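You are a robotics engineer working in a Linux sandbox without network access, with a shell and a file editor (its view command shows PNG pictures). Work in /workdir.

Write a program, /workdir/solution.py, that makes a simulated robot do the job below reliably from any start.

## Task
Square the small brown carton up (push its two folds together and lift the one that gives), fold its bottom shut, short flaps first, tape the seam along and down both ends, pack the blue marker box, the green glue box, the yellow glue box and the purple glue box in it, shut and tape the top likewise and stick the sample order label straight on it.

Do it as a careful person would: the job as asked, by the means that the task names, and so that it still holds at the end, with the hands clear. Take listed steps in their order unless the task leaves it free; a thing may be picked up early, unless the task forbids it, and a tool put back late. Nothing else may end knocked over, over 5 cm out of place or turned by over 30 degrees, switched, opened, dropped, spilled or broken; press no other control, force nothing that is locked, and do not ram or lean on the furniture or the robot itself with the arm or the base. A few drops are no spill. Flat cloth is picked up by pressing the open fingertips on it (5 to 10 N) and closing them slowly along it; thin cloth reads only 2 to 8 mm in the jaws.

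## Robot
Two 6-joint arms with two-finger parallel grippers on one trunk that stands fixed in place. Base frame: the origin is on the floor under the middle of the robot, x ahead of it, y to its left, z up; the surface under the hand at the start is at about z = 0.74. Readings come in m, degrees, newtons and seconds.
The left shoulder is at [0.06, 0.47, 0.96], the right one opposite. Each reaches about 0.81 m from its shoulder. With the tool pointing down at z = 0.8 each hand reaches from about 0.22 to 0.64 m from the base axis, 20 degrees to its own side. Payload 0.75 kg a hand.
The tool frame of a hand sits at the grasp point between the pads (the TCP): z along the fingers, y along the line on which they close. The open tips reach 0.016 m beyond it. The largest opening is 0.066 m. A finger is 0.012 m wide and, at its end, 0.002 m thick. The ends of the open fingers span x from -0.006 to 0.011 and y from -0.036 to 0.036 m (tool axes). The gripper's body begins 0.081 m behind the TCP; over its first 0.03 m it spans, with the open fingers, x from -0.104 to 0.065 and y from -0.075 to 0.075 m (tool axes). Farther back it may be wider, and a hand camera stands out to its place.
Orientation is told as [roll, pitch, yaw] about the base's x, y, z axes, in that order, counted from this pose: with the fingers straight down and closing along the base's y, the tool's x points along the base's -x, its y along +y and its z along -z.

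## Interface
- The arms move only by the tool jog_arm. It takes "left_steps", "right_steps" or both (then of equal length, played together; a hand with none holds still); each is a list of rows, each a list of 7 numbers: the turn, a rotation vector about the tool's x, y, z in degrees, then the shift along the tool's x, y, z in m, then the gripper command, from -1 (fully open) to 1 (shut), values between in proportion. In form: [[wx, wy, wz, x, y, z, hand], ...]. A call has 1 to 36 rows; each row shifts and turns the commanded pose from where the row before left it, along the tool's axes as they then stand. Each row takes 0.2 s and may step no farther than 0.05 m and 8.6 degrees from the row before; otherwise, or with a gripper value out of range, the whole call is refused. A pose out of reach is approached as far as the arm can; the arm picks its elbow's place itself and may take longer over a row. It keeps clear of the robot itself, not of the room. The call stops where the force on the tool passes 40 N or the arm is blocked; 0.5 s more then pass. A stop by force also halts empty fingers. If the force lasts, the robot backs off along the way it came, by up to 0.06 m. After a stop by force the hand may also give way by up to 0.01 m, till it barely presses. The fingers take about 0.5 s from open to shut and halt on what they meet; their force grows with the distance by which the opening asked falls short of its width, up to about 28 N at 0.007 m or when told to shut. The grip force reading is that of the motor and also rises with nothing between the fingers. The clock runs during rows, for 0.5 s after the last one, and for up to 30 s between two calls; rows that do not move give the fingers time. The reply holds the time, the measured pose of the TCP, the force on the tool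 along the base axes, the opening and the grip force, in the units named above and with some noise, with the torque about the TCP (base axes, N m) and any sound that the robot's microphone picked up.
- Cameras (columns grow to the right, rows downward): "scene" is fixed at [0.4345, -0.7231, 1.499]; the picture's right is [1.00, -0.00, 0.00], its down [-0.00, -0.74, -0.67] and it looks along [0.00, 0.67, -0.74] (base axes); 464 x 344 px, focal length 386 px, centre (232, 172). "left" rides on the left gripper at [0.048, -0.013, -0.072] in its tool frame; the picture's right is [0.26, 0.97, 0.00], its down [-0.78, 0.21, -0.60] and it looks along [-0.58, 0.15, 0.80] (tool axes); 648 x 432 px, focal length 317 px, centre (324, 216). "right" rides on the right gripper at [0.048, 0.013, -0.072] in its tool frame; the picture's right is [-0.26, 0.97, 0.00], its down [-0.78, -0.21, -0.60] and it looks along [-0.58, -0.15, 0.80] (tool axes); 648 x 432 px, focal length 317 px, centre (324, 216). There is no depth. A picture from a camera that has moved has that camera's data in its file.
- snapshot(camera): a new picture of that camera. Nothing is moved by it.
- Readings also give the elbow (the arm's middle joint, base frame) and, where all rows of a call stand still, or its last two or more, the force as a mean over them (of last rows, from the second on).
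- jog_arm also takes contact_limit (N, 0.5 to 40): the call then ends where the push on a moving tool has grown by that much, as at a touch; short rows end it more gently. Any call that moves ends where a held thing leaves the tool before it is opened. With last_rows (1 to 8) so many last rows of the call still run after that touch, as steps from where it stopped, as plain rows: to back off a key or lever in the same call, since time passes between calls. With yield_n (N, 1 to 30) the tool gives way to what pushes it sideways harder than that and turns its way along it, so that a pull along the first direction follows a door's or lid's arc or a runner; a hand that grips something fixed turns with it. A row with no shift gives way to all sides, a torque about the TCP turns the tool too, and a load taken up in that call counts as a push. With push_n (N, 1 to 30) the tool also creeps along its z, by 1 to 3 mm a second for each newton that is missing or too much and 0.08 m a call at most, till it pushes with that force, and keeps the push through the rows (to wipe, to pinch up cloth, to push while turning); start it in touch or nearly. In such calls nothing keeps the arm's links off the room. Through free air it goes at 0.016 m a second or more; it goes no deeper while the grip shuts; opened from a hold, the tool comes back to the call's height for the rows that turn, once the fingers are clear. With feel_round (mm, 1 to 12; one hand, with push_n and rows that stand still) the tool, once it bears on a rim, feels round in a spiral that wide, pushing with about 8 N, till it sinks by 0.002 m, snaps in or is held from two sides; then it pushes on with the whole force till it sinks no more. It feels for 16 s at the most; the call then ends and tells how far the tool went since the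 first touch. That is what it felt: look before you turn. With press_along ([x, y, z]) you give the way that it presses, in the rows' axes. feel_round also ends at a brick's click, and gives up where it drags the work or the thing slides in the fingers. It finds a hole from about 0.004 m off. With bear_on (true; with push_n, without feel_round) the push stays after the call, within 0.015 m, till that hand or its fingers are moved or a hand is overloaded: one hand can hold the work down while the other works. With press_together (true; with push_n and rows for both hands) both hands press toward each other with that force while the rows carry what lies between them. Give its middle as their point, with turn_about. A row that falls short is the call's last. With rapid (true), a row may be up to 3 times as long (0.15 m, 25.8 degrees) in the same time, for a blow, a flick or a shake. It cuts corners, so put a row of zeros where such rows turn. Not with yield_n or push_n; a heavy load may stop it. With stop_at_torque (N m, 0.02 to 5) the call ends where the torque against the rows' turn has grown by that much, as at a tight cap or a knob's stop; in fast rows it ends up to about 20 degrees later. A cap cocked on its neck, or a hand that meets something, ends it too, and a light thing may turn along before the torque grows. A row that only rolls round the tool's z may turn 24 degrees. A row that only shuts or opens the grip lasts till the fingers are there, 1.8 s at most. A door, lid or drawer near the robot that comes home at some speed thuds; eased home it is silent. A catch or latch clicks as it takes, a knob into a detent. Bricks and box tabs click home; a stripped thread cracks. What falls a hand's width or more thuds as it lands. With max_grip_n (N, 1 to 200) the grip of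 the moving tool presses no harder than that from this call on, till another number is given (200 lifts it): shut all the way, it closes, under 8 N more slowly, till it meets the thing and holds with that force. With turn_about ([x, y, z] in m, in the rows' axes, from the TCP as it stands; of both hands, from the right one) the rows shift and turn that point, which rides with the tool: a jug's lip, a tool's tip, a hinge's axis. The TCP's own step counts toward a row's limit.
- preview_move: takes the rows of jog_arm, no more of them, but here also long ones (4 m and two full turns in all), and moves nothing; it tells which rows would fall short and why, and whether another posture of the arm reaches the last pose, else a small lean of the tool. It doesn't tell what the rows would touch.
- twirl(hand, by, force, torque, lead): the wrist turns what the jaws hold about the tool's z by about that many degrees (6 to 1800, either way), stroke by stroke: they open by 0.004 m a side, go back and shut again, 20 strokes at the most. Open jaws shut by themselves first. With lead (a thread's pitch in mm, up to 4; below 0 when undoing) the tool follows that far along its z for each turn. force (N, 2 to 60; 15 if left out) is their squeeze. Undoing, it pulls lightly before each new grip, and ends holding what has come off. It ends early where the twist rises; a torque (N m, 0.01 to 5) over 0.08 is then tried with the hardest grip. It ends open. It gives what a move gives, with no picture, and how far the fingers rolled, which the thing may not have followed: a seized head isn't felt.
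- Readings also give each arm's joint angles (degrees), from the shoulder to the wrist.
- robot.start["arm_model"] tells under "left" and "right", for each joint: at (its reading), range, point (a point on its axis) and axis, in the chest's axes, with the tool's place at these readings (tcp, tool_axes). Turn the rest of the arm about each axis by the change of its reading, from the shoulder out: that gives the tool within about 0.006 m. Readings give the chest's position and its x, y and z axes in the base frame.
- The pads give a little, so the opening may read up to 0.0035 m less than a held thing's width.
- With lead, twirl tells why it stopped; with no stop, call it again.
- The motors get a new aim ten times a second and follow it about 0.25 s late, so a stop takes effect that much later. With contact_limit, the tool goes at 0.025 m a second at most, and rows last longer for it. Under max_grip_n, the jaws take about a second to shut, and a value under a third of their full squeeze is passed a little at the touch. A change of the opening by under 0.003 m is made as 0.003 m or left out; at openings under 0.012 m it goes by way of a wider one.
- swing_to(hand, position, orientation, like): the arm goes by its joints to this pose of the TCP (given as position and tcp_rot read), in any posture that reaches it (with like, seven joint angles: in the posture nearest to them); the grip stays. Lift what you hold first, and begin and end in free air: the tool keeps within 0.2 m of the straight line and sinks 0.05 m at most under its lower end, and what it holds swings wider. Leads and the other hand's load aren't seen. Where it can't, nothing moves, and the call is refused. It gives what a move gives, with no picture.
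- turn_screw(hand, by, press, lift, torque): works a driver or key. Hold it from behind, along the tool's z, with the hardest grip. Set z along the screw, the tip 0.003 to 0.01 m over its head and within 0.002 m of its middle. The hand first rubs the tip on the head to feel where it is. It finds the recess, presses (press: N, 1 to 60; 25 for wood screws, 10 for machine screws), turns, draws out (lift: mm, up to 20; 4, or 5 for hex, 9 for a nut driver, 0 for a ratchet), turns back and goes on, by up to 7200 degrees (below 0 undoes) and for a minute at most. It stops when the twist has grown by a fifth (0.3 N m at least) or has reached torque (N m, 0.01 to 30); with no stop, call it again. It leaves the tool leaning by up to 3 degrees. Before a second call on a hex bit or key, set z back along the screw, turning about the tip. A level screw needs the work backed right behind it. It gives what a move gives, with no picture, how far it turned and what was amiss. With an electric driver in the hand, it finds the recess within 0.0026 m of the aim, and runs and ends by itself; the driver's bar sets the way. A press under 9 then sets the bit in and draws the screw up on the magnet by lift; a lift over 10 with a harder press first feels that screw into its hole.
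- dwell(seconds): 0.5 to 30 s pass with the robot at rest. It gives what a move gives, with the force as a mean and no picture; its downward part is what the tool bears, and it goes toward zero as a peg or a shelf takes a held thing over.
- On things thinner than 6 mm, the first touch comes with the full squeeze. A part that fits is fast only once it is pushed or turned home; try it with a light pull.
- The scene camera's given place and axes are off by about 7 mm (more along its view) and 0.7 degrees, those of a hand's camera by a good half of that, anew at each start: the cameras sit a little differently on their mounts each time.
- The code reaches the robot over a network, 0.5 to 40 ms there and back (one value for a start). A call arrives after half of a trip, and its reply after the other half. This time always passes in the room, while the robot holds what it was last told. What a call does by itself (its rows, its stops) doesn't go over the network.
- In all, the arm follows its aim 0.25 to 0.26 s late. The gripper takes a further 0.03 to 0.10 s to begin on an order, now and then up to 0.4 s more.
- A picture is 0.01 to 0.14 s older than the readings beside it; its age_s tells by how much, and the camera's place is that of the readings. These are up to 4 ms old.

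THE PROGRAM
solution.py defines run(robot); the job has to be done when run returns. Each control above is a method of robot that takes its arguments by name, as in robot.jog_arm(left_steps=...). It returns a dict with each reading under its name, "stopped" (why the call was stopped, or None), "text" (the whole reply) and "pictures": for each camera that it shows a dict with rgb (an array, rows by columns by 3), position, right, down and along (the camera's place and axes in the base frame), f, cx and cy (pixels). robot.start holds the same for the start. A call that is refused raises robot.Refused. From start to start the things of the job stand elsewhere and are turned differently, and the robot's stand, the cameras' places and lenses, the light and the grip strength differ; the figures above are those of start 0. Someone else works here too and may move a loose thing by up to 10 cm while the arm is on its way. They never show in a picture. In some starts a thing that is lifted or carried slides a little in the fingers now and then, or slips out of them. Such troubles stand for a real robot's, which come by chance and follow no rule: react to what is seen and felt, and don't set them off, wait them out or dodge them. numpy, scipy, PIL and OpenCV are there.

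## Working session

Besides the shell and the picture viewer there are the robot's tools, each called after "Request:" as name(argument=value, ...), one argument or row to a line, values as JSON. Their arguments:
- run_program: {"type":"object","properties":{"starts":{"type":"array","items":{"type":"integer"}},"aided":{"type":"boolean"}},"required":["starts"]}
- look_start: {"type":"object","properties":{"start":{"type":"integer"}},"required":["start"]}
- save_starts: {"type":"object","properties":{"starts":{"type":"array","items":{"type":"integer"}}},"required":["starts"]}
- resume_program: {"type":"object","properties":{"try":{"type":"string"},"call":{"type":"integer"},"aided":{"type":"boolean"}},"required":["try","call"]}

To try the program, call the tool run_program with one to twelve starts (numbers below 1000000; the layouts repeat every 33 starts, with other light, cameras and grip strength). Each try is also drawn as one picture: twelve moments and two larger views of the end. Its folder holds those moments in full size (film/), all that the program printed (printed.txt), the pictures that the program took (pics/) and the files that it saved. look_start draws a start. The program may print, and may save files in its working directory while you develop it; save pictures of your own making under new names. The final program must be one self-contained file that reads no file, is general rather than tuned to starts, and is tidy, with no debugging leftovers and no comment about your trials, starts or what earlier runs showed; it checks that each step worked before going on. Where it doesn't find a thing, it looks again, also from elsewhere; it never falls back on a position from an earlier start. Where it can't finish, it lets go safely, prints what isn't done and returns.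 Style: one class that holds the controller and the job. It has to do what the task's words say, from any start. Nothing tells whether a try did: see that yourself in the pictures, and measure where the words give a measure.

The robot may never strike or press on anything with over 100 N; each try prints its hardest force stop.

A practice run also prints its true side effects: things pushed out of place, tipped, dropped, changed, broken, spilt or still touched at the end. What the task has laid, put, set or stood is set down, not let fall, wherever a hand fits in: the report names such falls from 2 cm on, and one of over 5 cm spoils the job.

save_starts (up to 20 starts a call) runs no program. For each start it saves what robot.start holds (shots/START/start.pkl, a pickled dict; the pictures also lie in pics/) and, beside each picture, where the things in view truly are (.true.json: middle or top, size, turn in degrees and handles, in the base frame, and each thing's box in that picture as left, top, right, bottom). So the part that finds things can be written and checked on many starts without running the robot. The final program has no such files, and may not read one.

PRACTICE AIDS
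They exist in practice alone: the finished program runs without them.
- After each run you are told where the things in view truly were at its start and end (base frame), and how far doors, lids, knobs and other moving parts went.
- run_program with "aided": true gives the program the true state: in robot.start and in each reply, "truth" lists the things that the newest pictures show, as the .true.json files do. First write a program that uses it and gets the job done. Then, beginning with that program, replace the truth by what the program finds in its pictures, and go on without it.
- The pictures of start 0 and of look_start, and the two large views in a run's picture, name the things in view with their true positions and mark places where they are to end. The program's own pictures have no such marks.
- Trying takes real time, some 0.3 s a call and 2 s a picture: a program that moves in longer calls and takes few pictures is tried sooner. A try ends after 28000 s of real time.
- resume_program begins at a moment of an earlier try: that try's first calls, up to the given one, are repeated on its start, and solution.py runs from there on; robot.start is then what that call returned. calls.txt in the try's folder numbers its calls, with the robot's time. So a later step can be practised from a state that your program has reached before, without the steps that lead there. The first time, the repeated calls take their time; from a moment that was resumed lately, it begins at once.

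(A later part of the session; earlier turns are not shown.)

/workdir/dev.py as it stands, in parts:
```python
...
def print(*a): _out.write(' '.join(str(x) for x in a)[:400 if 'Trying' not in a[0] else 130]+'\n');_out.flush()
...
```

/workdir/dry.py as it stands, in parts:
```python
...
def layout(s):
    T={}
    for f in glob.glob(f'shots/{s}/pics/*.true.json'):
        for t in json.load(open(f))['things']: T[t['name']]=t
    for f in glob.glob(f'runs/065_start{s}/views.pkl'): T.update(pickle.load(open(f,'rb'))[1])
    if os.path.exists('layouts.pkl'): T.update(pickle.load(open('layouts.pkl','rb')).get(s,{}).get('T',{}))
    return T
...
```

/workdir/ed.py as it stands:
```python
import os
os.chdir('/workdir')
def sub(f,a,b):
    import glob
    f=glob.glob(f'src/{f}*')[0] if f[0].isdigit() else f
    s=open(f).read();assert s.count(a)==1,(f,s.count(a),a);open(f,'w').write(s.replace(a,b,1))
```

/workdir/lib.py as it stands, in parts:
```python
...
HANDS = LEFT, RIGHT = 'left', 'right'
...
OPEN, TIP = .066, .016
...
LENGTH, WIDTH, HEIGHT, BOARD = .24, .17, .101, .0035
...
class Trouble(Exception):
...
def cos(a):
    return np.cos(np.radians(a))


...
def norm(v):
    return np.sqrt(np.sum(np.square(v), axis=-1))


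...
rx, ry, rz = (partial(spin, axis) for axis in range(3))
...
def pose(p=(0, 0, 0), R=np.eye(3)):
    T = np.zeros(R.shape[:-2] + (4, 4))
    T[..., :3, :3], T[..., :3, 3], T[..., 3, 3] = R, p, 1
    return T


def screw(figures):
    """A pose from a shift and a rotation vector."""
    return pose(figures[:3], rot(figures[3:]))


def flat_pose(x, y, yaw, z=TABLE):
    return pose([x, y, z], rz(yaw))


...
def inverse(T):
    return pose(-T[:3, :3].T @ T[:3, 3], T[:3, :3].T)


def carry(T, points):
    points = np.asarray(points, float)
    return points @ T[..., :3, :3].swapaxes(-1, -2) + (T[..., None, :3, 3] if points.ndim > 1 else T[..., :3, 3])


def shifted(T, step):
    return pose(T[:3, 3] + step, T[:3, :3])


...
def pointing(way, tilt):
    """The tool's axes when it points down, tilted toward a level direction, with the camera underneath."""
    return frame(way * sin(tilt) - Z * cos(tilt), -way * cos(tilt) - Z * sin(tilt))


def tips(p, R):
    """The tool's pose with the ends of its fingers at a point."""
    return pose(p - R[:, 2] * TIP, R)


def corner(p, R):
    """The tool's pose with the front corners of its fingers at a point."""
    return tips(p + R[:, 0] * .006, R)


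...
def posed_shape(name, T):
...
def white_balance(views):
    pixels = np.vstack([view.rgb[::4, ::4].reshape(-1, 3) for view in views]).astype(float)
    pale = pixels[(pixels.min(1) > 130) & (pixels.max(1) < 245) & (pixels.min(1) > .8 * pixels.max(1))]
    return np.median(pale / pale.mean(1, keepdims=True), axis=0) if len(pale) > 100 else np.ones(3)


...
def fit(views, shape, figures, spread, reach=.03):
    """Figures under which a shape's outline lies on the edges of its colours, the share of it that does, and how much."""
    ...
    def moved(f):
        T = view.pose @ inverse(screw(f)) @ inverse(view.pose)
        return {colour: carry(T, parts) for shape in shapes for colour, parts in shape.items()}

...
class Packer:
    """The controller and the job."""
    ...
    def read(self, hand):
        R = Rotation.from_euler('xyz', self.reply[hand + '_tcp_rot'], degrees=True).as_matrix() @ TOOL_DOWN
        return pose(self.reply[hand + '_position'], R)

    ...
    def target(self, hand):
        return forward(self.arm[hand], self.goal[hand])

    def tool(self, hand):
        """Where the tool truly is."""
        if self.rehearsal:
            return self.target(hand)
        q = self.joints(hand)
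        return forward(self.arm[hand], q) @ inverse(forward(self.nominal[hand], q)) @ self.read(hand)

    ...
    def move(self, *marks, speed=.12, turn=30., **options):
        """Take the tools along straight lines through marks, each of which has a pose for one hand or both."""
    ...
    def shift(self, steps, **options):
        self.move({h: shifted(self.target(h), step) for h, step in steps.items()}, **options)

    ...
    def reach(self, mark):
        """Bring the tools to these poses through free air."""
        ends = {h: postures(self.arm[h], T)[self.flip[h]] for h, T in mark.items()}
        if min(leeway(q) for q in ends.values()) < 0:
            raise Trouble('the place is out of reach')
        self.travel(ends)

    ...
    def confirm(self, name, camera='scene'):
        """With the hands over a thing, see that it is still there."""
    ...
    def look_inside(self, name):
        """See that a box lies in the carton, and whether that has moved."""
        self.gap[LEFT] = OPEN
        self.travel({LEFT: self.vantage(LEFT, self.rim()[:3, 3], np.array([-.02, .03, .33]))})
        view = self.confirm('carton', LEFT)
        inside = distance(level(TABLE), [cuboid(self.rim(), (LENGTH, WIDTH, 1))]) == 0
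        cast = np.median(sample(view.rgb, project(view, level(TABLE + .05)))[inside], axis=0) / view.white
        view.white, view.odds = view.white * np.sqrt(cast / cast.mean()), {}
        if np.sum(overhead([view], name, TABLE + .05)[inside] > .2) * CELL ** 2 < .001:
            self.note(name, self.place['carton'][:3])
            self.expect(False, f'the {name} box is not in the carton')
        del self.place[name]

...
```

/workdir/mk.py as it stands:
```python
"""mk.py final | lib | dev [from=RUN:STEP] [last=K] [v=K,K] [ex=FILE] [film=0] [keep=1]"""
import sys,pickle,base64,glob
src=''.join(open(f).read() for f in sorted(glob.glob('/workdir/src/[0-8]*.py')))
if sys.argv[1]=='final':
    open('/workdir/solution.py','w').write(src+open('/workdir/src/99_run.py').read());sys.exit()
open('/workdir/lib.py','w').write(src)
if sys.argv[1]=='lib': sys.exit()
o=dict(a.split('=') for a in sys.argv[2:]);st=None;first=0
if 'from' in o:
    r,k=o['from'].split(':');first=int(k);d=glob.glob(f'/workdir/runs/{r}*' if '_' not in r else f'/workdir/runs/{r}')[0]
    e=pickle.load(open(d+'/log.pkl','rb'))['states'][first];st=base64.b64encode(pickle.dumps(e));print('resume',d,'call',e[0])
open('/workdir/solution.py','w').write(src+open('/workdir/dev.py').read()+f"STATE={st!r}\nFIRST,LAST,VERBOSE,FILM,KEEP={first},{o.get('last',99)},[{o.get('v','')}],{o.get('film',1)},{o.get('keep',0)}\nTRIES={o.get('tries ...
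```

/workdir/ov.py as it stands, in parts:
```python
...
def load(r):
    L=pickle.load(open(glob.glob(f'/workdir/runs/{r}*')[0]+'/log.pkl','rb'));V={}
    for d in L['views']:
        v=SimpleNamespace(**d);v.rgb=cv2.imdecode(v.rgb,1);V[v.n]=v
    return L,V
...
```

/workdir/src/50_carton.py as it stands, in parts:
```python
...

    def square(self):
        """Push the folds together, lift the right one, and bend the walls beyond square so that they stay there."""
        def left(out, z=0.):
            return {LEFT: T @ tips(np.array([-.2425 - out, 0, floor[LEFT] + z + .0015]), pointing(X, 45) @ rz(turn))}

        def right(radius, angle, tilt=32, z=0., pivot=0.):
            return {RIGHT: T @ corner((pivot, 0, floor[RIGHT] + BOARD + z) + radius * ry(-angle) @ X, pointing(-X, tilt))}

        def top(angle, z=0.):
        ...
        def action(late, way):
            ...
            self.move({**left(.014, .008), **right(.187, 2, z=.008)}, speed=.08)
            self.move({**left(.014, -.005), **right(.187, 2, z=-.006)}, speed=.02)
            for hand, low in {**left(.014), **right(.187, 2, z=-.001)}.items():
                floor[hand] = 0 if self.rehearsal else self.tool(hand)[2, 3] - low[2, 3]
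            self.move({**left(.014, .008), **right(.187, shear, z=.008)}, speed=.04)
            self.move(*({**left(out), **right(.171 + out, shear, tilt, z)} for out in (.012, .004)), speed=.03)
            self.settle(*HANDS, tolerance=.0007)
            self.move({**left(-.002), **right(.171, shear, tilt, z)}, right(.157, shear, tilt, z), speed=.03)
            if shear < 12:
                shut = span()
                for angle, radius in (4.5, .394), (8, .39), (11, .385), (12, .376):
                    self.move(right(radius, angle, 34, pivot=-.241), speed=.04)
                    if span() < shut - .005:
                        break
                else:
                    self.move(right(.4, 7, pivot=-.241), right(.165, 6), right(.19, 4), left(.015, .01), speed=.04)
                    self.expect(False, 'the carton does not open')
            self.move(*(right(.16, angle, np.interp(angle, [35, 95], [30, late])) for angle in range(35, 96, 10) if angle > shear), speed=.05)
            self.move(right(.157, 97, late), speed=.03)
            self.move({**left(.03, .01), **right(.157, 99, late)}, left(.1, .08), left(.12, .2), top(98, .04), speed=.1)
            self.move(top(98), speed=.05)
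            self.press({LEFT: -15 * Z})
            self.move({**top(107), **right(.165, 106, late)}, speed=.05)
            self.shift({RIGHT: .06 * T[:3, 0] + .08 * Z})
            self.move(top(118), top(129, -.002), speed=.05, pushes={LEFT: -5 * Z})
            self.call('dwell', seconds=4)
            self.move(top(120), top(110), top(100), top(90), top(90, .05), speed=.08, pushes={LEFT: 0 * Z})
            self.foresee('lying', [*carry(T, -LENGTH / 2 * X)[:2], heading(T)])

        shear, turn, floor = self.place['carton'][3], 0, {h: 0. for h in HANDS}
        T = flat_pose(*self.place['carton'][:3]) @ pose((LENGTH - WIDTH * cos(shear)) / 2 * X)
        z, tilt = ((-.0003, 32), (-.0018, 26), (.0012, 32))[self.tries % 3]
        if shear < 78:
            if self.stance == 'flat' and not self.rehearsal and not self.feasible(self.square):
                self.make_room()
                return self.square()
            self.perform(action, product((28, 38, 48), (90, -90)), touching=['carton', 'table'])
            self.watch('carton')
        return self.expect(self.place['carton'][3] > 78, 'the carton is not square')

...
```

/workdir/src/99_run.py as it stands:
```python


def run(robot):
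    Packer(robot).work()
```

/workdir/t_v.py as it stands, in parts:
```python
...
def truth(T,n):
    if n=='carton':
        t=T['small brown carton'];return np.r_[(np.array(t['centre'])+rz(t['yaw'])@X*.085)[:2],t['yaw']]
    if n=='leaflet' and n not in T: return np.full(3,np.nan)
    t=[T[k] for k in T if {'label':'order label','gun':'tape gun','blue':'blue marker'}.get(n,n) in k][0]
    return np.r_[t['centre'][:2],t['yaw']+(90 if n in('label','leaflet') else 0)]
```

View /workdir/v/b.png

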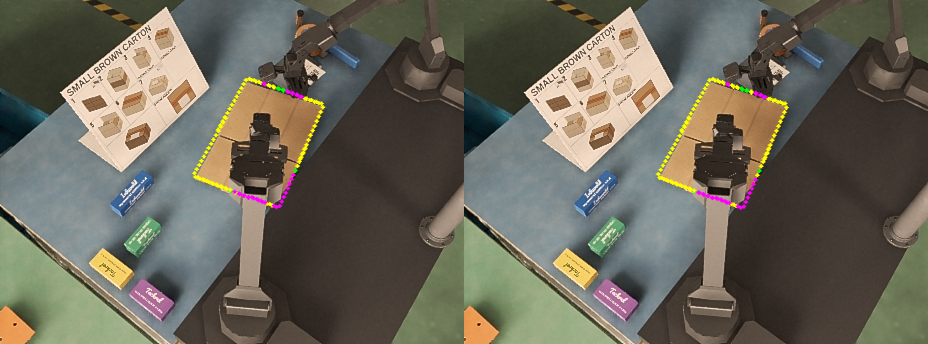

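View /workdir/v/a.png

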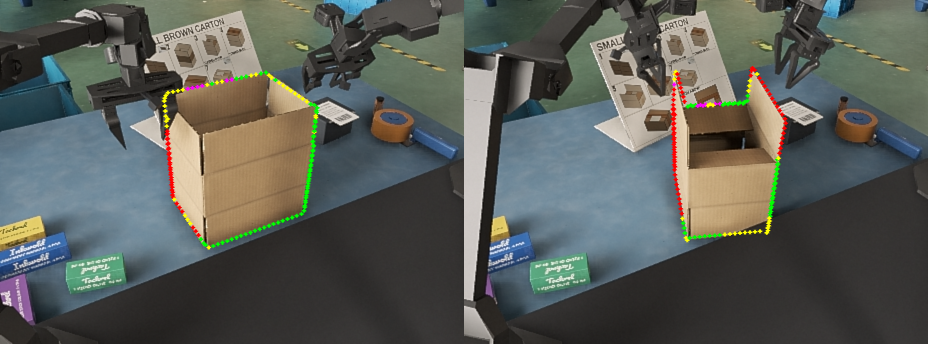

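```bash
cd /workdir && cat > t_wb.py <<'EOF'
from ov import *
import os
np.set_printoptions(precision=2,suppress=True,linewidth=200)
L,V=load('087_start68');v=V[68];print(v.white,v.rgb[60:70,100:110].reshape(-1,3).mean(0),v.rgb[200:210,60:70].reshape(-1,3).mean(0),v.rgb[250:260,330:340].reshape(-1,3).mean(0))
for d in sorted(glob.glob('runs/08[37]_*')):
    S=pickle.load(open(d+'/log.pkl','rb'))['states']
    if 1 in S: print(d,pickle.loads(S[1][1])['white'])
print(sorted(os.listdir('shots'),key=int))
EOF
python3 t_wb.py; ls runs/087_start68/pics | head -30
```

```text
[0.98 1.01 1.01] [199.99 180.47 162.69] [132.55 145.49 148.22] [60.87 52.37 45.47]
runs/083_start33 {'left': array([1.03, 1.01, 0.97]), 'right': array([1.03, 1.01, 0.96]), 'scene': array([1.  , 1.01, 0.98])}
runs/083_start34 {'left': array([1.06, 1.01, 0.93]), 'right': array([1.03, 1.01, 0.96]), 'scene': array([1.05, 1.01, 0.94])}
runs/083_start39 {'left': array([1.03, 1.  , 0.96]), 'right': array([1.04, 1.  , 0.96]), 'scene': array([1.03, 1.01, 0.96])}
runs/083_start40 {'left': array([1.06, 1.01, 0.93]), 'right': array([1.04, 1.01, 0.94]), 'scene': array([0.98, 1.01, 0.95])}
runs/087_start66 {'left': array([1.02, 1.02, 0.96]), 'right': array([1.  , 1.02, 0.98]), 'scene': array([1.05, 1.01, 0.94])}
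runs/087_start68 {'left': array([1.05, 1.01, 0.93]), 'right': array([1.04, 1.  , 0.95]), 'scene': array([0.98, 1.01, 1.01])}
runs/087_start69 {'left': array([1.03, 1.01, 0.96]), 'right': array([1.02, 1.01, 0.97]), 'scene': array([1.01, 1.02, 0.97])}
runs/087_start70 {'left': array([1.  , 1.01, 0.99]), 'right': array([1.02, 1.01, 0.97]), 'scene': array([0.99, 1.01, 0.99])}
['0', '1', '2', '3', '4', '5', '6', '7', '8', '9', '10', '11', '12', '13', '14', '15', '16', '17', '18', '19', '20', '21', '22', '23', '24', '25', '26', '27', '28', '29', '30', '31', '32']
000_left.json
000_left.png
000_right.json
000_right.png
000_scene.json
000_scene.png
007_left.json
007_left.png
008_right.json
008_right.png
011_left.json
011_left.png
012_right.json
012_right.png
014_left.json
014_left.png
015_right.json
015_right.png
018_left.json
018_left.png
019_right.json
019_right.png
021_left.json
021_left.png
022_right.json
022_right.png
025_left.json
025_left.png
026_right.json
026_right.png
```

```bash
cd /workdir && cat > t_wb.py <<'EOF'
from ov import *
from dry import layout
from t_v import truth
import os
np.set_printoptions(precision=2,suppress=True,linewidth=200)
def B(views,share=.01,sat=.72):
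    pixels = np.vstack([view.rgb[::2, ::2].reshape(-1, 3) for view in views]).astype(float)
    pale = pixels[(pixels.max(1) < 250) & (pixels.min(1) > sat * pixels.max(1))]
    pale = pale[np.argsort(-pale.min(1))[:int(len(pixels)*share)]]
    return np.median(pale / pale.mean(1, keepdims=True), axis=0)
for s in range(33):
    st=pickle.load(open(f'shots/{s}/start.pkl','rb'));sh=st['pictures']['scene']
    v=SimpleNamespace(pose=pose(sh['position'], np.column_stack([sh['right'], sh['down'], sh['along']])),rgb=np.ascontiguousarray(sh['rgb']),odds={},f=sh['f'],centre=np.array([sh['cx'], sh['cy']]) - .5)
    try: f=np.r_[truth(layout(s),'carton'),2,0,0,0,0]
    except Exception: continue
    o=f'{s:2d}'
    for w in white_balance([v]),B([v]),B([v],.02):
        v.white=w;v.odds={};r=fit([v],partial(carton_shape,'flat'),f,np.array([.03,.03,15]+[.01]*5));o+=f'  {w} {r.count:3d} {r.wrong:3d}'
    print(o)
EOF
python3 t_wb.py
```

```text
 0  [0.99 1.   1.  ] 124   0  [1.01 1.   0.99] 122   0  [0.99 1.   1.  ] 124   0
 1  [1.   1.02 0.98] 130   0  [0.99 1.01 0.99] 128   0  [1.   1.01 0.98] 129   0
 2  [1.04 1.01 0.95]  69   0  [1.04 1.01 0.95]  69   0  [1.04 1.01 0.95]  69   0
 3  [0.98 1.01 1.01] 106   0  [0.99 1.01 1.  ] 104   0  [0.99 1.01 1.01] 108   0
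 4  [0.97 1.02 0.96]  44   1  [1.01 1.01 0.98]  45   0  [1.02 1.01 0.97]  45   0
 5  [1.02 1.   0.97] 106  24  [1.01 1.   0.98] 102  24  [1.01 1.   0.98] 104  24
 6  [1.03 1.01 0.96]  70   0  [1.02 1.   0.97]  74   0  [1.02 1.   0.98]  74   0
 7  [1.   1.02 0.96]  40   1  [1.02 1.   0.97]  40   1  [1.02 1.   0.97]  40   1
 8  [1.01 0.99 1.  ] 119   0  [1.01 0.99 1.  ] 119   0  [1.01 0.99 1.  ] 119   0
 9  [1.07 0.99 0.93] 110   0  [1.07 0.99 0.94] 110   0  [1.08 0.99 0.93] 112   0
10  [1.02 1.   0.97] 133   0  [1.01 1.   0.99] 135   0  [1.02 1.   0.98] 132   0
11  [1.03 1.02 0.95] 108   0  [1.04 1.01 0.95] 107   1  [1.04 1.01 0.95] 106   1
12  [1.01 1.01 0.97] 147   0  [1.02 1.01 0.97] 146   0  [1.02 1.01 0.97] 146   0
13  [1.03 1.01 0.94] 141   0  [1.03 1.01 0.96] 138   0  [1.03 1.01 0.96] 142   0
14  [1.   1.01 0.99]  52   0  [1.01 1.   0.98]  52   0  [1.02 1.01 0.98]  52   0
15  [1.01 1.02 0.96] 130   3  [1.   1.01 0.99] 137   2  [1.   1.02 0.98] 138   2
16  [1.03 1.   0.96]  82   0  [1.04 1.   0.95]  84   0  [1.05 1.01 0.95]  83   0
17  [0.96 1.01 1.03] 143   0  [0.97 1.01 1.02] 143   0  [0.97 1.01 1.02] 143   0
18  [0.99 1.01 0.99] 165   0  [1.01 1.   0.99] 165   0  [1.01 1.   0.99] 165   0
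19  [0.99 1.02 0.98] 126   0  [0.99 1.02 0.99] 126   0  [0.99 1.02 0.99] 126   0
20  [0.97 1.01 0.96]  82   0  [1.03 1.01 0.96]  77   0  [1.03 1.01 0.96]  77   0
21  [1.01 1.01 0.98] 152   0  [1.01 1.01 0.98] 153   0  [1.   1.01 0.99] 153   0
22  [0.96 1.03 1.01]  52   0  [1.   1.01 0.99]  57   0  [1.   1.01 0.99]  57   0
23  [0.99 1.01 0.98] 116   0  [1.02 1.01 0.98] 118   0  [1.02 1.01 0.97] 118   0
24  [1.05 1.02 0.93]  88   0  [1.04 1.02 0.94]  87   0  [1.04 1.02 0.94]  87   0
25  [0.98 1.02 0.96] 123   0  [1.02 1.01 0.97] 125   0  [1.02 1.01 0.97] 125   0
26  [1.02 1.02 0.96] 114   0  [1.02 1.01 0.97] 113   0  [1.02 1.01 0.97] 114   0
27  [1.   1.   0.99] 125   6  [1.01 0.99 1.  ] 126   6  [1.01 1.   1.  ] 126   6
28  [1.04 1.01 0.95] 102   0  [1.02 1.   0.97]  96   0  [1.02 1.   0.97]  96   0
29  [0.95 1.04 1.01]  63   4  [1.01 1.01 0.99]  63   2  [1.01 1.01 0.99]  63   2
30  [1.   1.02 0.97] 111   3  [1.01 1.01 0.99] 112   3  [1.01 1.01 0.98] 112   3
31  [1.02 1.01 0.97] 124   0  [1.02 1.01 0.97] 127   0  [1.02 1.01 0.97] 132   0
32  [0.91 1.02 1.06]   1  19  [1.07 1.   0.92] 115   1  [1.08 1.   0.92] 114   1
```

```bash
cd /workdir && cat svl.py; cat > t_wb2.py <<'EOF'
from ov import *
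import json
np.set_printoptions(precision=2,suppress=True,linewidth=200)
src=open('t_wb.py').read();exec(src[src.index('def B'):src.index('for s in')])
for d in sorted(glob.glob('runs/08[37]_*')):
    o=d[-2:]
    for h in 'left','right':
        V=[SimpleNamespace(rgb=cv2.imread(f)[:,:,::-1]) for f in sorted(glob.glob(d+f'/pics/0[0-3]*_{h}.png'))[1:12]]
        o+=f' | {white_balance(V)} {B(V,.01)} {B(V,.02)}'
    print(o)
EOF
python3 t_wb2.py
```

```text
"""survey views of a dev run, rebuilt from pics/"""
import pickle,glob,json,sys
from lib import *
np.set_printoptions(precision=3,suppress=True,linewidth=200)
src=open('/workdir/dev.py').read();exec(src[src.index('def true_place'):src.index('class Dev')])
def survey(r):
    d=glob.glob(f'/workdir/runs/{r}*')[0];L=pickle.load(open(d+'/log.pkl','rb'));n1,st,T=L['states'][1];st=pickle.loads(st);T=pickle.loads(T)
    c=Packer.__new__(Packer);vars(c).update(st);V=[]
    for (n,name,rep,_),f in zip([x for x in L['calls'] if x[1]=='snapshot' and x[0]<n1],sorted(glob.glob(d+'/pics/*.png'))[3:]):
        h=f[:-4].split('_')[-1]
        if h in HANDS:
            j=json.load(open(f[:-3]+'json'));c.reply=rep
            j['rgb']=cv2.imread(f)[:,:,::-1];c.call=lambda *a,**k:{'pictures':{h:j}};V.append(c.picture(h))
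    return c,V,T
33 | [1.03 1.01 0.97] [1.01 1.   0.99] [1.01 1.   0.99] | [1.03 1.01 0.96] [1.01 1.   0.98] [1.02 1.   0.98]
34 | [1.06 1.01 0.93] [1.03 1.   0.97] [1.03 1.   0.97] | [1.03 1.01 0.96] [1.   1.   0.99] [1. 1. 1.]
39 | [1.03 1.   0.96] [1.02 1.   0.98] [1.02 1.   0.98] | [1.04 1.   0.96] [1. 1. 1.] [1.01 1.   1.  ]
40 | [1.06 1.01 0.93] [1.03 1.01 0.96] [1.03 1.01 0.96] | [1.04 1.01 0.94] [1. 1. 1.] [1.01 1.01 0.98]
66 | [1.02 1.02 0.96] [1.01 1.01 0.98] [1.01 1.01 0.98] | [1.   1.02 0.99] [0.99 1.01 1.  ] [0.99 1.01 1.  ]
68 | [1.06 1.01 0.93] [1.06 1.   0.94] [1.06 1.   0.93] | [1.04 1.   0.95] [1. 1. 1.] [1.01 1.   0.99]
69 | [1.03 1.   0.96] [1.02 1.   0.98] [1.03 1.   0.97] | [1.02 1.01 0.97] [1. 1. 1.] [1.01 1.   0.99]
70 | [1.   1.01 0.99] [1.   1.01 0.99] [1.   1.01 0.99] | [1.02 1.01 0.97] [1.01 1.01 0.98] [1.02 1.01 0.98]
```

```bash
cd /workdir && sed -i 's/pixels.max(1) < 250/pixels.max(1) < 230/' t_wb.py && sed -i 's/B(V,.01)/B(V,.04)/' t_wb2.py && python3 t_wb2.py && sed -i 's/B(\[v\]),B/B([v],.03),B/' t_wb.py && python3 t_wb.py | awk '{a=$0; if (NR%4==0 || NR>28) print a}'
```

```text
33 | [1.03 1.01 0.97] [1.03 1.   0.97] [1.02 1.   0.98] | [1.03 1.01 0.96] [1.02 1.01 0.97] [1.02 1.   0.98]
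34 | [1.06 1.01 0.93] [1.05 1.   0.95] [1.04 1.   0.96] | [1.03 1.01 0.96] [1.01 1.01 0.97] [1.   1.   0.98]
39 | [1.03 1.   0.96] [1.03 1.   0.97] [1.03 1.   0.97] | [1.04 1.   0.96] [1.03 1.   0.97] [1.01 1.   0.98]
40 | [1.06 1.01 0.93] [1.06 1.01 0.93] [1.06 1.01 0.93] | [1.04 1.01 0.94] [1.04 1.01 0.95] [1.03 1.01 0.96]
66 | [1.02 1.02 0.96] [1.02 1.01 0.97] [1.01 1.01 0.98] | [1.   1.02 0.99] [1.01 1.02 0.97] [1.01 1.02 0.97]
68 | [1.06 1.01 0.93] [1.07 1.01 0.92] [1.07 1.   0.93] | [1.04 1.   0.95] [1.04 1.   0.95] [1.04 1.   0.96]
69 | [1.03 1.   0.96] [1.03 1.   0.96] [1.03 1.   0.96] | [1.02 1.01 0.97] [1.03 1.01 0.97] [1.02 1.01 0.97]
70 | [1.   1.01 0.99] [1.   1.01 0.99] [1.   1.01 0.99] | [1.02 1.01 0.97] [1.02 1.01 0.97] [1.02 1.01 0.97]
 3  [0.98 1.01 1.01] 106   0  [0.99 1.01 1.01] 107   0  [0.99 1.01 1.01] 106   0
 7  [1.   1.02 0.96]  40   1  [1.01 1.02 0.97]  40   1  [1.02 1.02 0.97]  39   1
11  [1.03 1.02 0.95] 108   0  [1.04 1.01 0.95] 106   1  [1.04 1.01 0.95] 106   1
15  [1.01 1.02 0.96] 130   3  [1.01 1.02 0.97] 130   3  [1.01 1.02 0.98] 132   3
19  [0.99 1.02 0.98] 126   0  [0.99 1.02 0.99] 126   0  [0.99 1.02 0.99] 126   0
23  [0.99 1.01 0.98] 116   0  [1.02 1.01 0.97] 118   0  [1.02 1.01 0.97] 118   0
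27  [1.   1.   0.99] 125   6  [1.03 1.   0.97] 122   6  [1.02 1.   0.99] 126   6
28  [1.04 1.01 0.95] 102   0  [1.03 1.01 0.97]  96   0  [1.02 1.   0.97]  96   0
29  [0.95 1.04 1.01]  63   4  [0.98 1.01 1.  ]  64   4  [1.   1.01 0.99]  63   3
30  [1.   1.02 0.97] 111   3  [1.01 1.01 0.97] 115   3  [1.01 1.01 0.97] 113   3
31  [1.02 1.01 0.97] 124   0  [1.01 1.01 0.98] 135   0  [1.01 1.01 0.98] 133   0
32  [0.91 1.02 1.06]   1  19  [0.98 1.02 0.91] 118   7  [1.07 1.01 0.91] 111   3
```

```bash
cd /workdir && cat > /tmp/e.py <<'EOF'
from ed import *
sub('08', """    pixels = np.vstack([view.rgb[::4, ::4].reshape(-1, 3) for view in views]).astype(float)
    pale = pixels[(pixels.min(1) > 130) & (pixels.max(1) < 245) & (pixels.min(1) > .8 * pixels.max(1))]
    return""", """    \"\"\"The colour of the brightest of the pale pixels that are not burnt out.\"\"\"
    pixels = np.vstack([view.rgb[::2, ::2].reshape(-1, 3) for view in views]).astype(float)
    pale = pixels[(pixels.max(1) < 230) & (pixels.min(1) > .72 * pixels.max(1))]
    pale = pale[np.argsort(-pale.min(1))[:len(pixels) // 50]]
    return""")
sub('40', """        \"\"\"See that a box lies in the carton, and whether that has moved.\"\"\"
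""", """        \"\"\"See that a box lies in the carton, and whether that has moved.\"\"\"
        if self.rehearsal:
            return
""")
EOF
python3 /tmp/e.py; python3 mk.py lib; cat > cl.py <<'EOF'
"""cl.py RUN a-b [x y yaw]: calls with finger positions in a frame"""
import sys,glob,pickle,lib
from lib import *
def I(v): return '('+','.join('%4d'%round(x) for x in v)+')'
def F(v): return '('+','.join('%6.1f'%x for x in v)+')'
d=glob.glob(f'runs/{sys.argv[1]}*')[0];L=pickle.load(open(d+'/log.pkl','rb'));a,b=map(int,sys.argv[2].split('-'))
c=Packer.__new__(Packer);vars(c).update(pickle.loads(L['states'][max(L['states'])][1]))
V={v['n']:v for v in L['views']};T=pose()
for n,name,rep,goal in L['calls']:
    if n in V and 'carton' in V[n]['place'] and n<=b:
        f=V[n]['place']['carton'];T=flat_pose(*f[:3])@pose((LENGTH - WIDTH * cos(f[3])) / 2 * X*(V[n]['stance'] in('flat','lying')))
    if not a<=n<=b or name=='snapshot': continue
    c.reply=rep;c.goal=goal;W=inverse(T);o=f'{n} {name[:5]}'
    for h,p in (LEFT,(0,0,TIP)),(RIGHT,(-.006,0,TIP)):
        o+=f' {h[0]}{F(carry(W@c.tool(h),p)*1e3)} goal{I(carry(W@c.target(h),p)*1e3)} F{I(W[:3,:3]@rep[h+"_ft_force"])}'
    print(o,'STOP' if rep.get('stopped') else '')
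EOF
python3 cl.py 087_start66 93-100; python3 cl.py 087_start66 116-128;python3 cl.py 087_start66 143-153
```

```text
94 jog_a l(-257.2,  -1.2,   8.6) goal(-256,   0,   9) F(  -1,  -5,   2) r( 187.2,   2.0,  18.0) goal( 187,   0,  18) F(   2,  -1,   4) 
95 jog_a l(-257.0,   0.6,   1.1) goal(-256,   0,  -4) F(  -4, -13,  13) r( 187.6,   1.0,   7.6) goal( 187,   0,   4) F(  14, -10,  24) 
96 jog_a l(-258.3,  -0.8,   6.9) goal(-256,   0,   9) F(   1,   6,  -4) r( 187.8,   0.1,  15.3) goal( 187,   0,  17) F(  -2,   2,  -4) 
97 jog_a l(-249.7,   1.9,   1.3) goal(-246,   0,   1) F(  -6,  -7,   6) r( 181.2,   1.6,   8.0) goal( 175,   0,   8) F(  16,  -9,  18) 
98 jog_a l(-242.8,  -0.4,   1.0) goal(-246,   0,   1) F(  -2,  -5,   4) r( 179.8,   3.0,   7.7) goal( 175,   0,   8) F(  25, -11,  26) 
99 jog_a l(-243.9,  -0.6,   1.6) goal(-246,   0,   1) F(  -3,  -2,   3) r( 176.9,   3.2,   7.9) goal( 175,   0,   8) F(  -3,   1,   1) STOP
100 jog_a l(-236.6,  -0.6,   8.9) goal(-243,   0,   2) F(   2,  -4,   8) r( 177.4,   3.1,   7.8) goal( 177,   3,   8) F(  -1,   0,   0) 
117 jog_a l(-258.0,  -0.4,   8.4) goal(-256,   0,   9) F(  -1,  -6,   3) r( 187.2,  -2.6,  15.3) goal( 187,   0,  18) F(   2,  -4,   3) 
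118 jog_a l(-257.8,   0.2,   1.0) goal(-256,   0,  -4) F(  -7, -13,  14) r( 187.4,  -1.9,   7.8) goal( 187,   0,   4) F(  16, -13,  29) 
119 jog_a l(-258.9,  -1.8,   6.1) goal(-256,   0,   9) F(   1,   5,  -3) r( 187.8,  -1.3,  14.4) goal( 187,   0,  17) F(  -2,   3,  -4) 
120 jog_a l(-251.1,   1.6,   1.4) goal(-246,   0,   1) F(  -8,  -8,   9) r( 180.5,   1.4,   6.6) goal( 175,   0,   7) F(  11,  -7,  10) 
121 jog_a l(-246.8,   1.9,   1.2) goal(-246,   0,   1) F(  -6,  -5,   6) r( 177.3,   1.6,   6.7) goal( 175,   0,   7) F(  19,  -6,  21) 
122 jog_a l(-240.9,  -1.8,   1.6) goal(-246,   0,   1) F(   0,   5,  -2) r( 176.9,   1.5,   6.6) goal( 175,   0,   7) F(  22,  -5,  22) 
123 jog_a l(-241.4,  -2.0,   1.6) goal(-246,   0,   1) F(   3,   4,   0) r( 174.2,  -0.5,   6.6) goal( 175,   0,   7) F(  11,   1,  15) 
124 jog_a l(-243.4,   1.1,   1.3) goal(-240,   0,   1) F(  -8,  -7,   8) r( 162.3,   4.5,   6.2) goal( 157,   0,   6) F(  24,  -6,  18) 
125 jog_a l(-246.3,   2.7,   1.4) goal(-240,   0,   1) F( -11,  -6,  10) r( 158.4,   2.6,  28.8) goal( 152,   0,  33) F(  10,   4,  -3) 
126 jog_a l(-247.2,   3.6,   1.3) goal(-240,   0,   1) F( -12,  -5,   9) r( 155.1,   5.0,  51.1) goal( 145,   0,  56) F(  15,   0,  -3) 
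127 jog_a l(-249.8,   5.0,   1.3) goal(-240,   0,   1) F( -15,  -5,  10) r( 149.8,   6.2,  70.0) goal( 137,   0,  76) F(  18,   0,  -1) 
128 jog_a l(-254.4,   7.6,   1.4) goal(-240,   0,   1) F( -20,  -8,  13) r( 144.1,   9.1,  73.8) goal( 127,   0,  80) F(  27,   0,   1) 
144 jog_a l(-256.5,  -2.1,   7.5) goal(-256,   0,   9) F(  -1,  -6,   3) r( 186.2,  -2.2,  16.1) goal( 187,   0,  18) F(   3,  -3,   3) 
145 jog_a l(-257.2,  -0.8,   0.9) goal(-256,   0,  -4) F(  -6, -16,  15) r( 185.4,   0.6,   8.0) goal( 187,   0,   4) F(  21,  -7,  32) 
146 jog_a l(-257.9,  -1.8,   4.7) goal(-256,   0,   9) F(   0,   7,  -3) r( 185.9,  -1.0,  15.0) goal( 187,   0,  17) F(  -1,   3,  -4) 
147 jog_a l(-251.1,   1.9,   1.0) goal(-246,   0,   1) F(  -5,  -7,   7) r( 180.1,  -0.4,   7.8) goal( 175,   0,  10) F(  16, -10,  18) 
148 jog_a l(-241.1,  -0.6,   1.9) goal(-246,   0,   1) F(   0,   6,  -4) r( 170.4,  -0.4,  10.5) goal( 175,   0,  10) F(   0,   0,  -3) 
149 jog_a l(-241.8,  -0.9,   1.4) goal(-246,   0,   1) F(   3,   6,  -2) r( 172.2,  -0.8,  10.1) goal( 175,   0,  10) F(  -4,   3,  -4) 
150 jog_a l(-247.5,  -0.4,   1.4) goal(-246,   0,   1) F(   2,  -5,   4) r( 173.8,   1.1,  10.4) goal( 175,   0,  10) F(  -3,   2,  -4) 
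151 jog_a l(-247.2,   3.2,   1.4) goal(-240,   0,   1) F(  -5,  -4,   8) r( 159.9,   0.8,   7.7) goal( 157,   0,   9) F(   9,  -2,   6) 
152 jog_a l(-248.3,   4.2,   1.5) goal(-240,   0,   1) F(  -6,  -4,   7) r( 157.3,  -0.2,  28.2) goal( 152,   0,  33) F(   5,   3,  -5) 
153 jog_a l(-249.5,   5.2,   1.4) goal(-240,   0,   1) F(  -7,  -5,   8) r( 151.2,   1.2,  50.9) goal( 145,   0,  57) F(   9,   0,  -3) 
```

```bash
cd /workdir && python3 cl.py 087_start69 120-129; python3 cl.py 087_start69 145-150;python3 cl.py 087_start69 166-177; echo; python3 cl.py 087_start70 102-113
```

```text
121 jog_a l(-258.0,  -1.0,   9.0) goal(-256,   0,   9) F(   0,  -4,   2) r( 187.5,  -0.6,  16.7) goal( 187,   0,  18) F(   1,  -3,   3) 
122 jog_a l(-258.2,  -0.1,   1.0) goal(-256,   0,  -4) F(  -6, -14,  15) r( 187.2,   0.7,   8.1) goal( 187,   0,   4) F(  15, -14,  23) 
123 jog_a l(-258.7,  -1.7,   6.6) goal(-256,   0,   9) F(   0,   5,  -3) r( 187.5,  -0.3,  16.3) goal( 187,   0,  17) F(  -2,   3,  -3) 
124 jog_a l(-251.7,   0.9,   1.6) goal(-246,   0,   1) F(  -6,  -6,   8) r( 179.0,   1.1,   8.5) goal( 175,   0,   8) F(  10,  -4,  10) 
125 jog_a l(-248.3,   1.5,   1.5) goal(-246,   0,   1) F(  -9,  -7,   9) r( 174.3,   1.7,   8.2) goal( 175,   0,   8) F(   9,  -4,   8) 
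126 jog_a l(-246.9,   1.5,   1.8) goal(-246,   0,   1) F(  -6,   0,   8) r( 171.1,  -1.5,   9.0) goal( 175,   0,   8) F(  -2,   3,  -4) 
127 jog_a l(-245.9,   0.7,   1.9) goal(-246,   0,   1) F(  -6,   2,   7) r( 174.6,  -1.0,   8.4) goal( 175,   0,   8) F(  -2,   5,  -4) 
128 jog_a l(-242.6,   1.1,   1.3) goal(-240,   0,   1) F(   0,  -1,   2) r( 167.6,   3.1,   8.3) goal( 157,   0,   8) F(   2,  -1,   4) STOP
129 jog_a l(-240.5,   2.0,   8.0) goal(-242,   1,   1) F(  -2,  -2,  10) r( 173.3,   6.6,   8.3) goal( 168,   3,   8) F(  10,   1,   8) 
146 jog_a l(-256.7,  -0.8,   8.3) goal(-256,   0,   9) F(   1,  -5,   2) r( 188.0,  -2.5,  15.9) goal( 187,   0,  18) F(   2,  -3,   3) 
147 jog_a l(-257.4,  -0.2,   1.1) goal(-256,   0,  -4) F(  -4, -10,   9) r( 186.8,   1.2,   8.4) goal( 187,   0,   4) F(  14,  -8,  24) 
148 jog_a l(-258.6,  -2.3,   6.2) goal(-256,   0,   9) F(   1,   4,  -3) r( 186.7,  -0.6,  15.6) goal( 187,   0,  17) F(  -2,   4,  -4) 
149 jog_a l(-247.3,  -1.9,   1.3) goal(-246,   0,   1) F(   1,  -1,   1) r( 182.3,  -1.0,   7.5) goal( 175,   0,   7) F(   3,  -3,   9) STOP
150 jog_a l(-240.2,  -1.9,   9.1) goal(-247,  -2,   1) F(   2,  -3,   9) r( 183.2,  -1.9,   7.5) goal( 182,  -1,   7) F(  -3,   4,  -2) 
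167 jog_a l(-258.2,  -0.8,   9.0) goal(-256,   0,   9) F(  -1,  -4,   2) r( 187.2,  -1.5,  16.8) goal( 187,   0,  18) F(   2,  -2,   2) 
168 jog_a l(-257.9,   1.1,   1.1) goal(-256,   0,  -4) F(  -3,  -8,   8) r( 187.1,   0.9,   8.1) goal( 187,   0,   4) F(  16, -11,  27) 
169 jog_a l(-258.7,  -1.7,   5.6) goal(-256,   0,   9) F(   1,   5,  -3) r( 187.3,   0.4,  16.0) goal( 187,   0,  17) F(  -3,   3,  -4) 
170 jog_a l(-251.4,   1.7,   1.4) goal(-246,   0,   1) F(  -5,  -7,   6) r( 178.8,   1.0,   8.4) goal( 175,   0,  10) F(  10,  -5,   8) 
171 jog_a l(-251.2,   1.8,   1.4) goal(-246,   0,   1) F( -11,  -7,  11) r( 172.1,  -0.8,   9.9) goal( 175,   0,  10) F(   0,   1,  -3) 
172 jog_a l(-250.9,   1.8,   1.7) goal(-246,   0,   1) F( -15,  -5,  16) r( 173.1,  -1.1,  10.6) goal( 175,   0,  10) F(  -2,   3,  -4) 
173 jog_a l(-242.3,  -0.7,   1.7) goal(-246,   0,   1) F(  -7,  -4,   9) r( 175.7,  -0.8,   8.5) goal( 175,   0,  10) F(   2,  -4,   2) 
174 jog_a l(-241.0,   3.0,   1.7) goal(-240,   0,   1) F( -15,  -2,  12) r( 167.0,   5.4,   8.0) goal( 157,   0,   9) F(  22,  -4,  13) 
175 jog_a l(-241.3,   3.5,   1.8) goal(-240,   0,   1) F( -14,  -2,  12) r( 165.0,   2.4,  24.9) goal( 152,   0,  33) F(  14,   2,  -3) 
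176 jog_a l(-242.0,   3.8,   1.7) goal(-240,   0,   1) F( -16,  -3,  10) r( 159.7,   4.2,  49.6) goal( 145,   0,  57) F(  21,  -2,   0) 
177 jog_a l(-243.1,   4.7,   1.6) goal(-240,   0,   1) F( -17,  -2,  10) r( 150.6,   5.0,  72.0) goal( 137,   0,  76) F(  22,  -3,   4) 

103 jog_a l(-256.8,  -1.1,   8.8) goal(-256,   0,   9) F(  -1,  -7,   2) r( 186.3,  -1.3,  16.7) goal( 187,   0,  18) F(   3,  -3,   2) 
104 jog_a l(-256.6,  -0.7,   1.2) goal(-256,   0,  -4) F(  -2, -13,  13) r( 185.2,   1.2,   8.7) goal( 187,   0,   4) F(   9, -10,  16) 
105 jog_a l(-257.0,  -2.0,   5.6) goal(-256,   0,   9) F(   1,   6,  -4) r( 187.3,   0.2,  14.7) goal( 187,   0,  18) F(  -2,   4,  -5) 
106 jog_a l(-249.6,   1.3,   1.2) goal(-246,   0,   1) F(  -5,  -4,   7) r( 177.1,   2.8,   9.1) goal( 175,   0,   9) F(   8,  -3,   9) 
107 jog_a l(-245.3,   0.9,   1.6) goal(-246,   0,   1) F(  -2,   6,  -1) r( 173.9,   1.3,   9.2) goal( 175,   0,   9) F(   5,  -2,   5) 
108 jog_a l(-245.2,   0.4,   1.6) goal(-246,   0,   1) F(   0,   7,  -2) r( 170.7,  -2.5,   9.1) goal( 175,   0,   9) F(  -2,   4,  -1) 
109 jog_a l(-245.6,  -0.9,   1.5) goal(-246,   0,   1) F(   0,  -4,   4) r( 173.6,  -2.4,   8.8) goal( 175,   0,   9) F(  -4,   2,  -3) 
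110 jog_a l(-248.0,   2.0,   1.2) goal(-240,   0,   1) F( -10,  -5,   8) r( 161.8,   4.8,   8.9) goal( 157,   0,   8) F(  12,  -2,  11) 
111 jog_a l(-248.4,   2.8,   1.3) goal(-240,   0,   1) F(  -8,  -4,   6) r( 160.8,   0.4,  24.3) goal( 152,   0,  34) F(   5,   2,  -4) 
112 jog_a l(-249.3,   3.2,   1.3) goal(-240,   0,   1) F( -11,  -2,   7) r( 154.8,   2.8,  48.8) goal( 145,   0,  57) F(  13,   0,  -3) 
113 jog_a l(-249.8,   3.6,   1.3) goal(-240,   0,   1) F( -11,  -5,   8) r( 146.2,   4.9,  71.2) goal( 137,   0,  76) F(  14,  -1,   0) 
```

```bash
cd /workdir && cat > /tmp/e.py <<'EOF'
from ed import *
s=open('src/50_carton.py').read()
a=s.index("    def square(self):");b=s.index("            if shear < 12:")
s=s[:a]+'''    def feel_table(self):
        """Lower both hands till they stay behind their goals."""
        for _ in range(6):
            steps = {h: -.002 * Z for h in HANDS if (self.tool(h) - self.target(h))[2, 3] < .002}
            if steps and not self.rehearsal:
                self.shift(steps, speed=.02)

    def square(self):
        """Push the folds together, lift the right one, and bend the walls beyond square so that they stay there."""
        def left(out, z=0.):
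            return {LEFT: T @ tips(np.array([-.2425 - out, 0, floor[LEFT] + z + .0015]), pointing(X, 45) @ rz(turn))}

        def right(radius, angle, tilt, z=0., pivot=0.):
            return {RIGHT: T @ corner((pivot, 0, floor[RIGHT] + BOARD + z) + radius * ry(-angle) @ X, pointing(-X, tilt))}

        def top(angle, z=0.):
            return {LEFT: T @ tips((-.18, 0, BOARD + z) + WIDTH * ry(-angle) @ X, pointing(X, 0) @ rz(turn))}

        def span():
            return norm(carry(self.tool(LEFT), TIP * Z) - carry(self.tool(RIGHT), (-.006, 0, TIP)))

        def action(late, way):
            nonlocal turn
            turn, self.gap = way, {LEFT: 0, RIGHT: OPEN}
            self.reach({**left(.037, .07), **right(.157, shear, early, .07)})
            self.confirm('carton')
            low = {**left(.037), **right(.157, 2, early)}
            self.move({h: shifted(low[h], .003 * Z) for h in HANDS}, speed=.06)
            self.feel_table()
            floor.update({h: 0 if self.rehearsal else (self.tool(h) - low[h])[2, 3] + .0005 for h in HANDS})
            self.move({**left(.037), **right(.157, shear, early)}, speed=.04)
            self.move(left(-.002), speed=.03)
'''+s[b:]
open('src/50_carton.py','w').write(s)
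sub('50',"self.move(right(radius, angle, 34, pivot=-.241), speed=.04)","self.move(right(radius, angle, early + 2, pivot=-.241), speed=.04)")
sub('50',"self.move(right(.4, 7, pivot=-.241), right(.165, 6), right(.19, 4), left(.015, .01), speed=.04)","self.move(right(.4, 7, early, pivot=-.241), right(.165, 6, early), right(.19, 4, early), left(.015, .01), speed=.04)")
sub('50',"""        T = flat_pose(*self.place['carton'][:3]) @ pose((LENGTH - WIDTH * cos(shear)) / 2 * X)
        z, tilt = ((-.0003, 32), (-.0018, 26), (.0012, 32))[self.tries % 3]
""","""        T = flat_pose(*self.place['carton'][:3]) @ pose(((LENGTH - WIDTH * cos(shear)) / 2 + .025) * X)
        early = (33, 37, 30)[self.tries % 3]
""")
EOF
python3 /tmp/e.py; python3 mk.py lib; python3 ov.py 087_start69 248:held,278:held,238:gun,318:gun 2 .75
```

```text
(no output)
```

View /workdir/v/a.png

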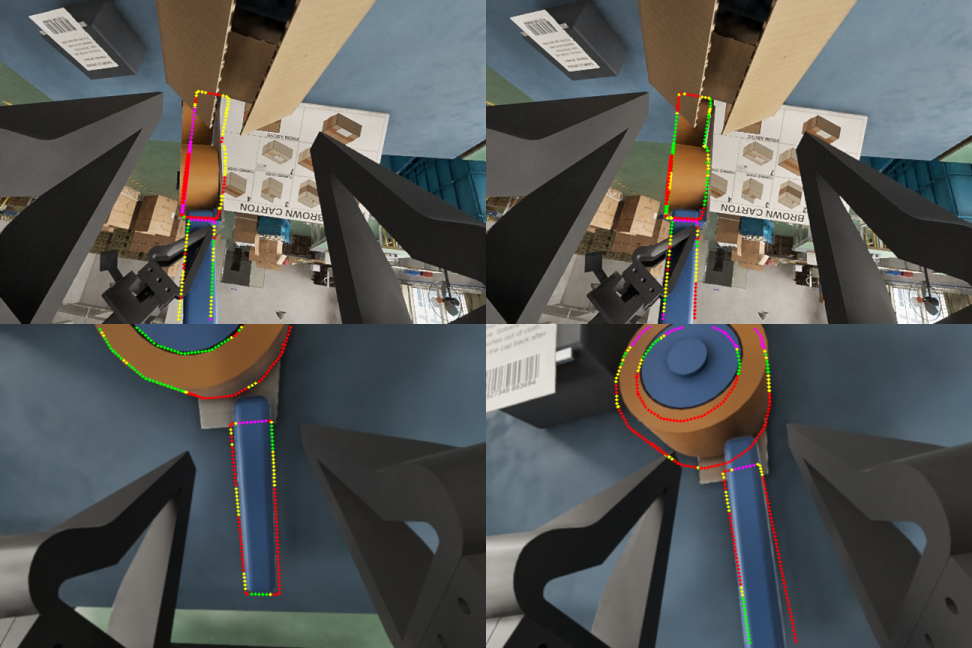

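```bash
cd /workdir && cat > t_in.py <<'EOF'
from ov import *
np.set_printoptions(precision=3,suppress=True,linewidth=200)
for r in sys.argv[1:]:
  for d in sorted(glob.glob(f'runs/{r}*')):
    L,V=load(d[5:])
    for n,v in V.items():
        h=v.held[RIGHT]
        if v.hand==LEFT and h and h.name=='gun' and n+1 in V and V[n+1].hand=='scene':
            T=v.tool[RIGHT];o=f'{d[5:]} {n}'
            def shape(f): return dict(list(posed_shape('gun',T@screw(f)@h.pose).items())[:1])
            for a,reach in (0,.015),(0,.03),(7,.015),(14,.015),(-7,.015):
                f=fit([v],shape,np.r_[0,0,0,0,a,0.],np.array([.0004,.0001,.0004,.5,5,.5]),reach);o+=f' | {f.figures[4]:.1f} {f.share:.2f} {f.count}'
            print(o)
EOF
python3 t_in.py 087 086 083 081 080
```

```text
087_start69 248 | 5.3 0.78 159 | 5.3 0.78 159 | 5.3 0.78 160 | 5.3 0.78 158 | -9.8 0.07 9
087_start69 278 | -0.0 0.78 149 | -0.0 0.78 149 | 0.0 0.78 158 | 0.3 0.76 153 | -0.1 0.77 144
087_start70 184 | -0.0 0.70 110 | -0.1 0.70 110 | -0.0 0.70 114 | 11.3 0.05 6 | -0.1 0.69 109
083_start39 223 | -0.6 0.82 146 | -0.6 0.82 146 | -0.5 0.82 143 | 13.2 0.00 0 | -0.6 0.82 143
083_start39 252 | 0.3 0.70 116 | 0.3 0.71 118 | 0.6 0.72 124 | 0.7 0.74 127 | -0.2 0.70 118
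080_start26 447 | -0.0 0.84 102 | -0.0 0.84 102 | 0.1 0.82 103 | 0.4 0.82 107 | -0.1 0.82 101
```

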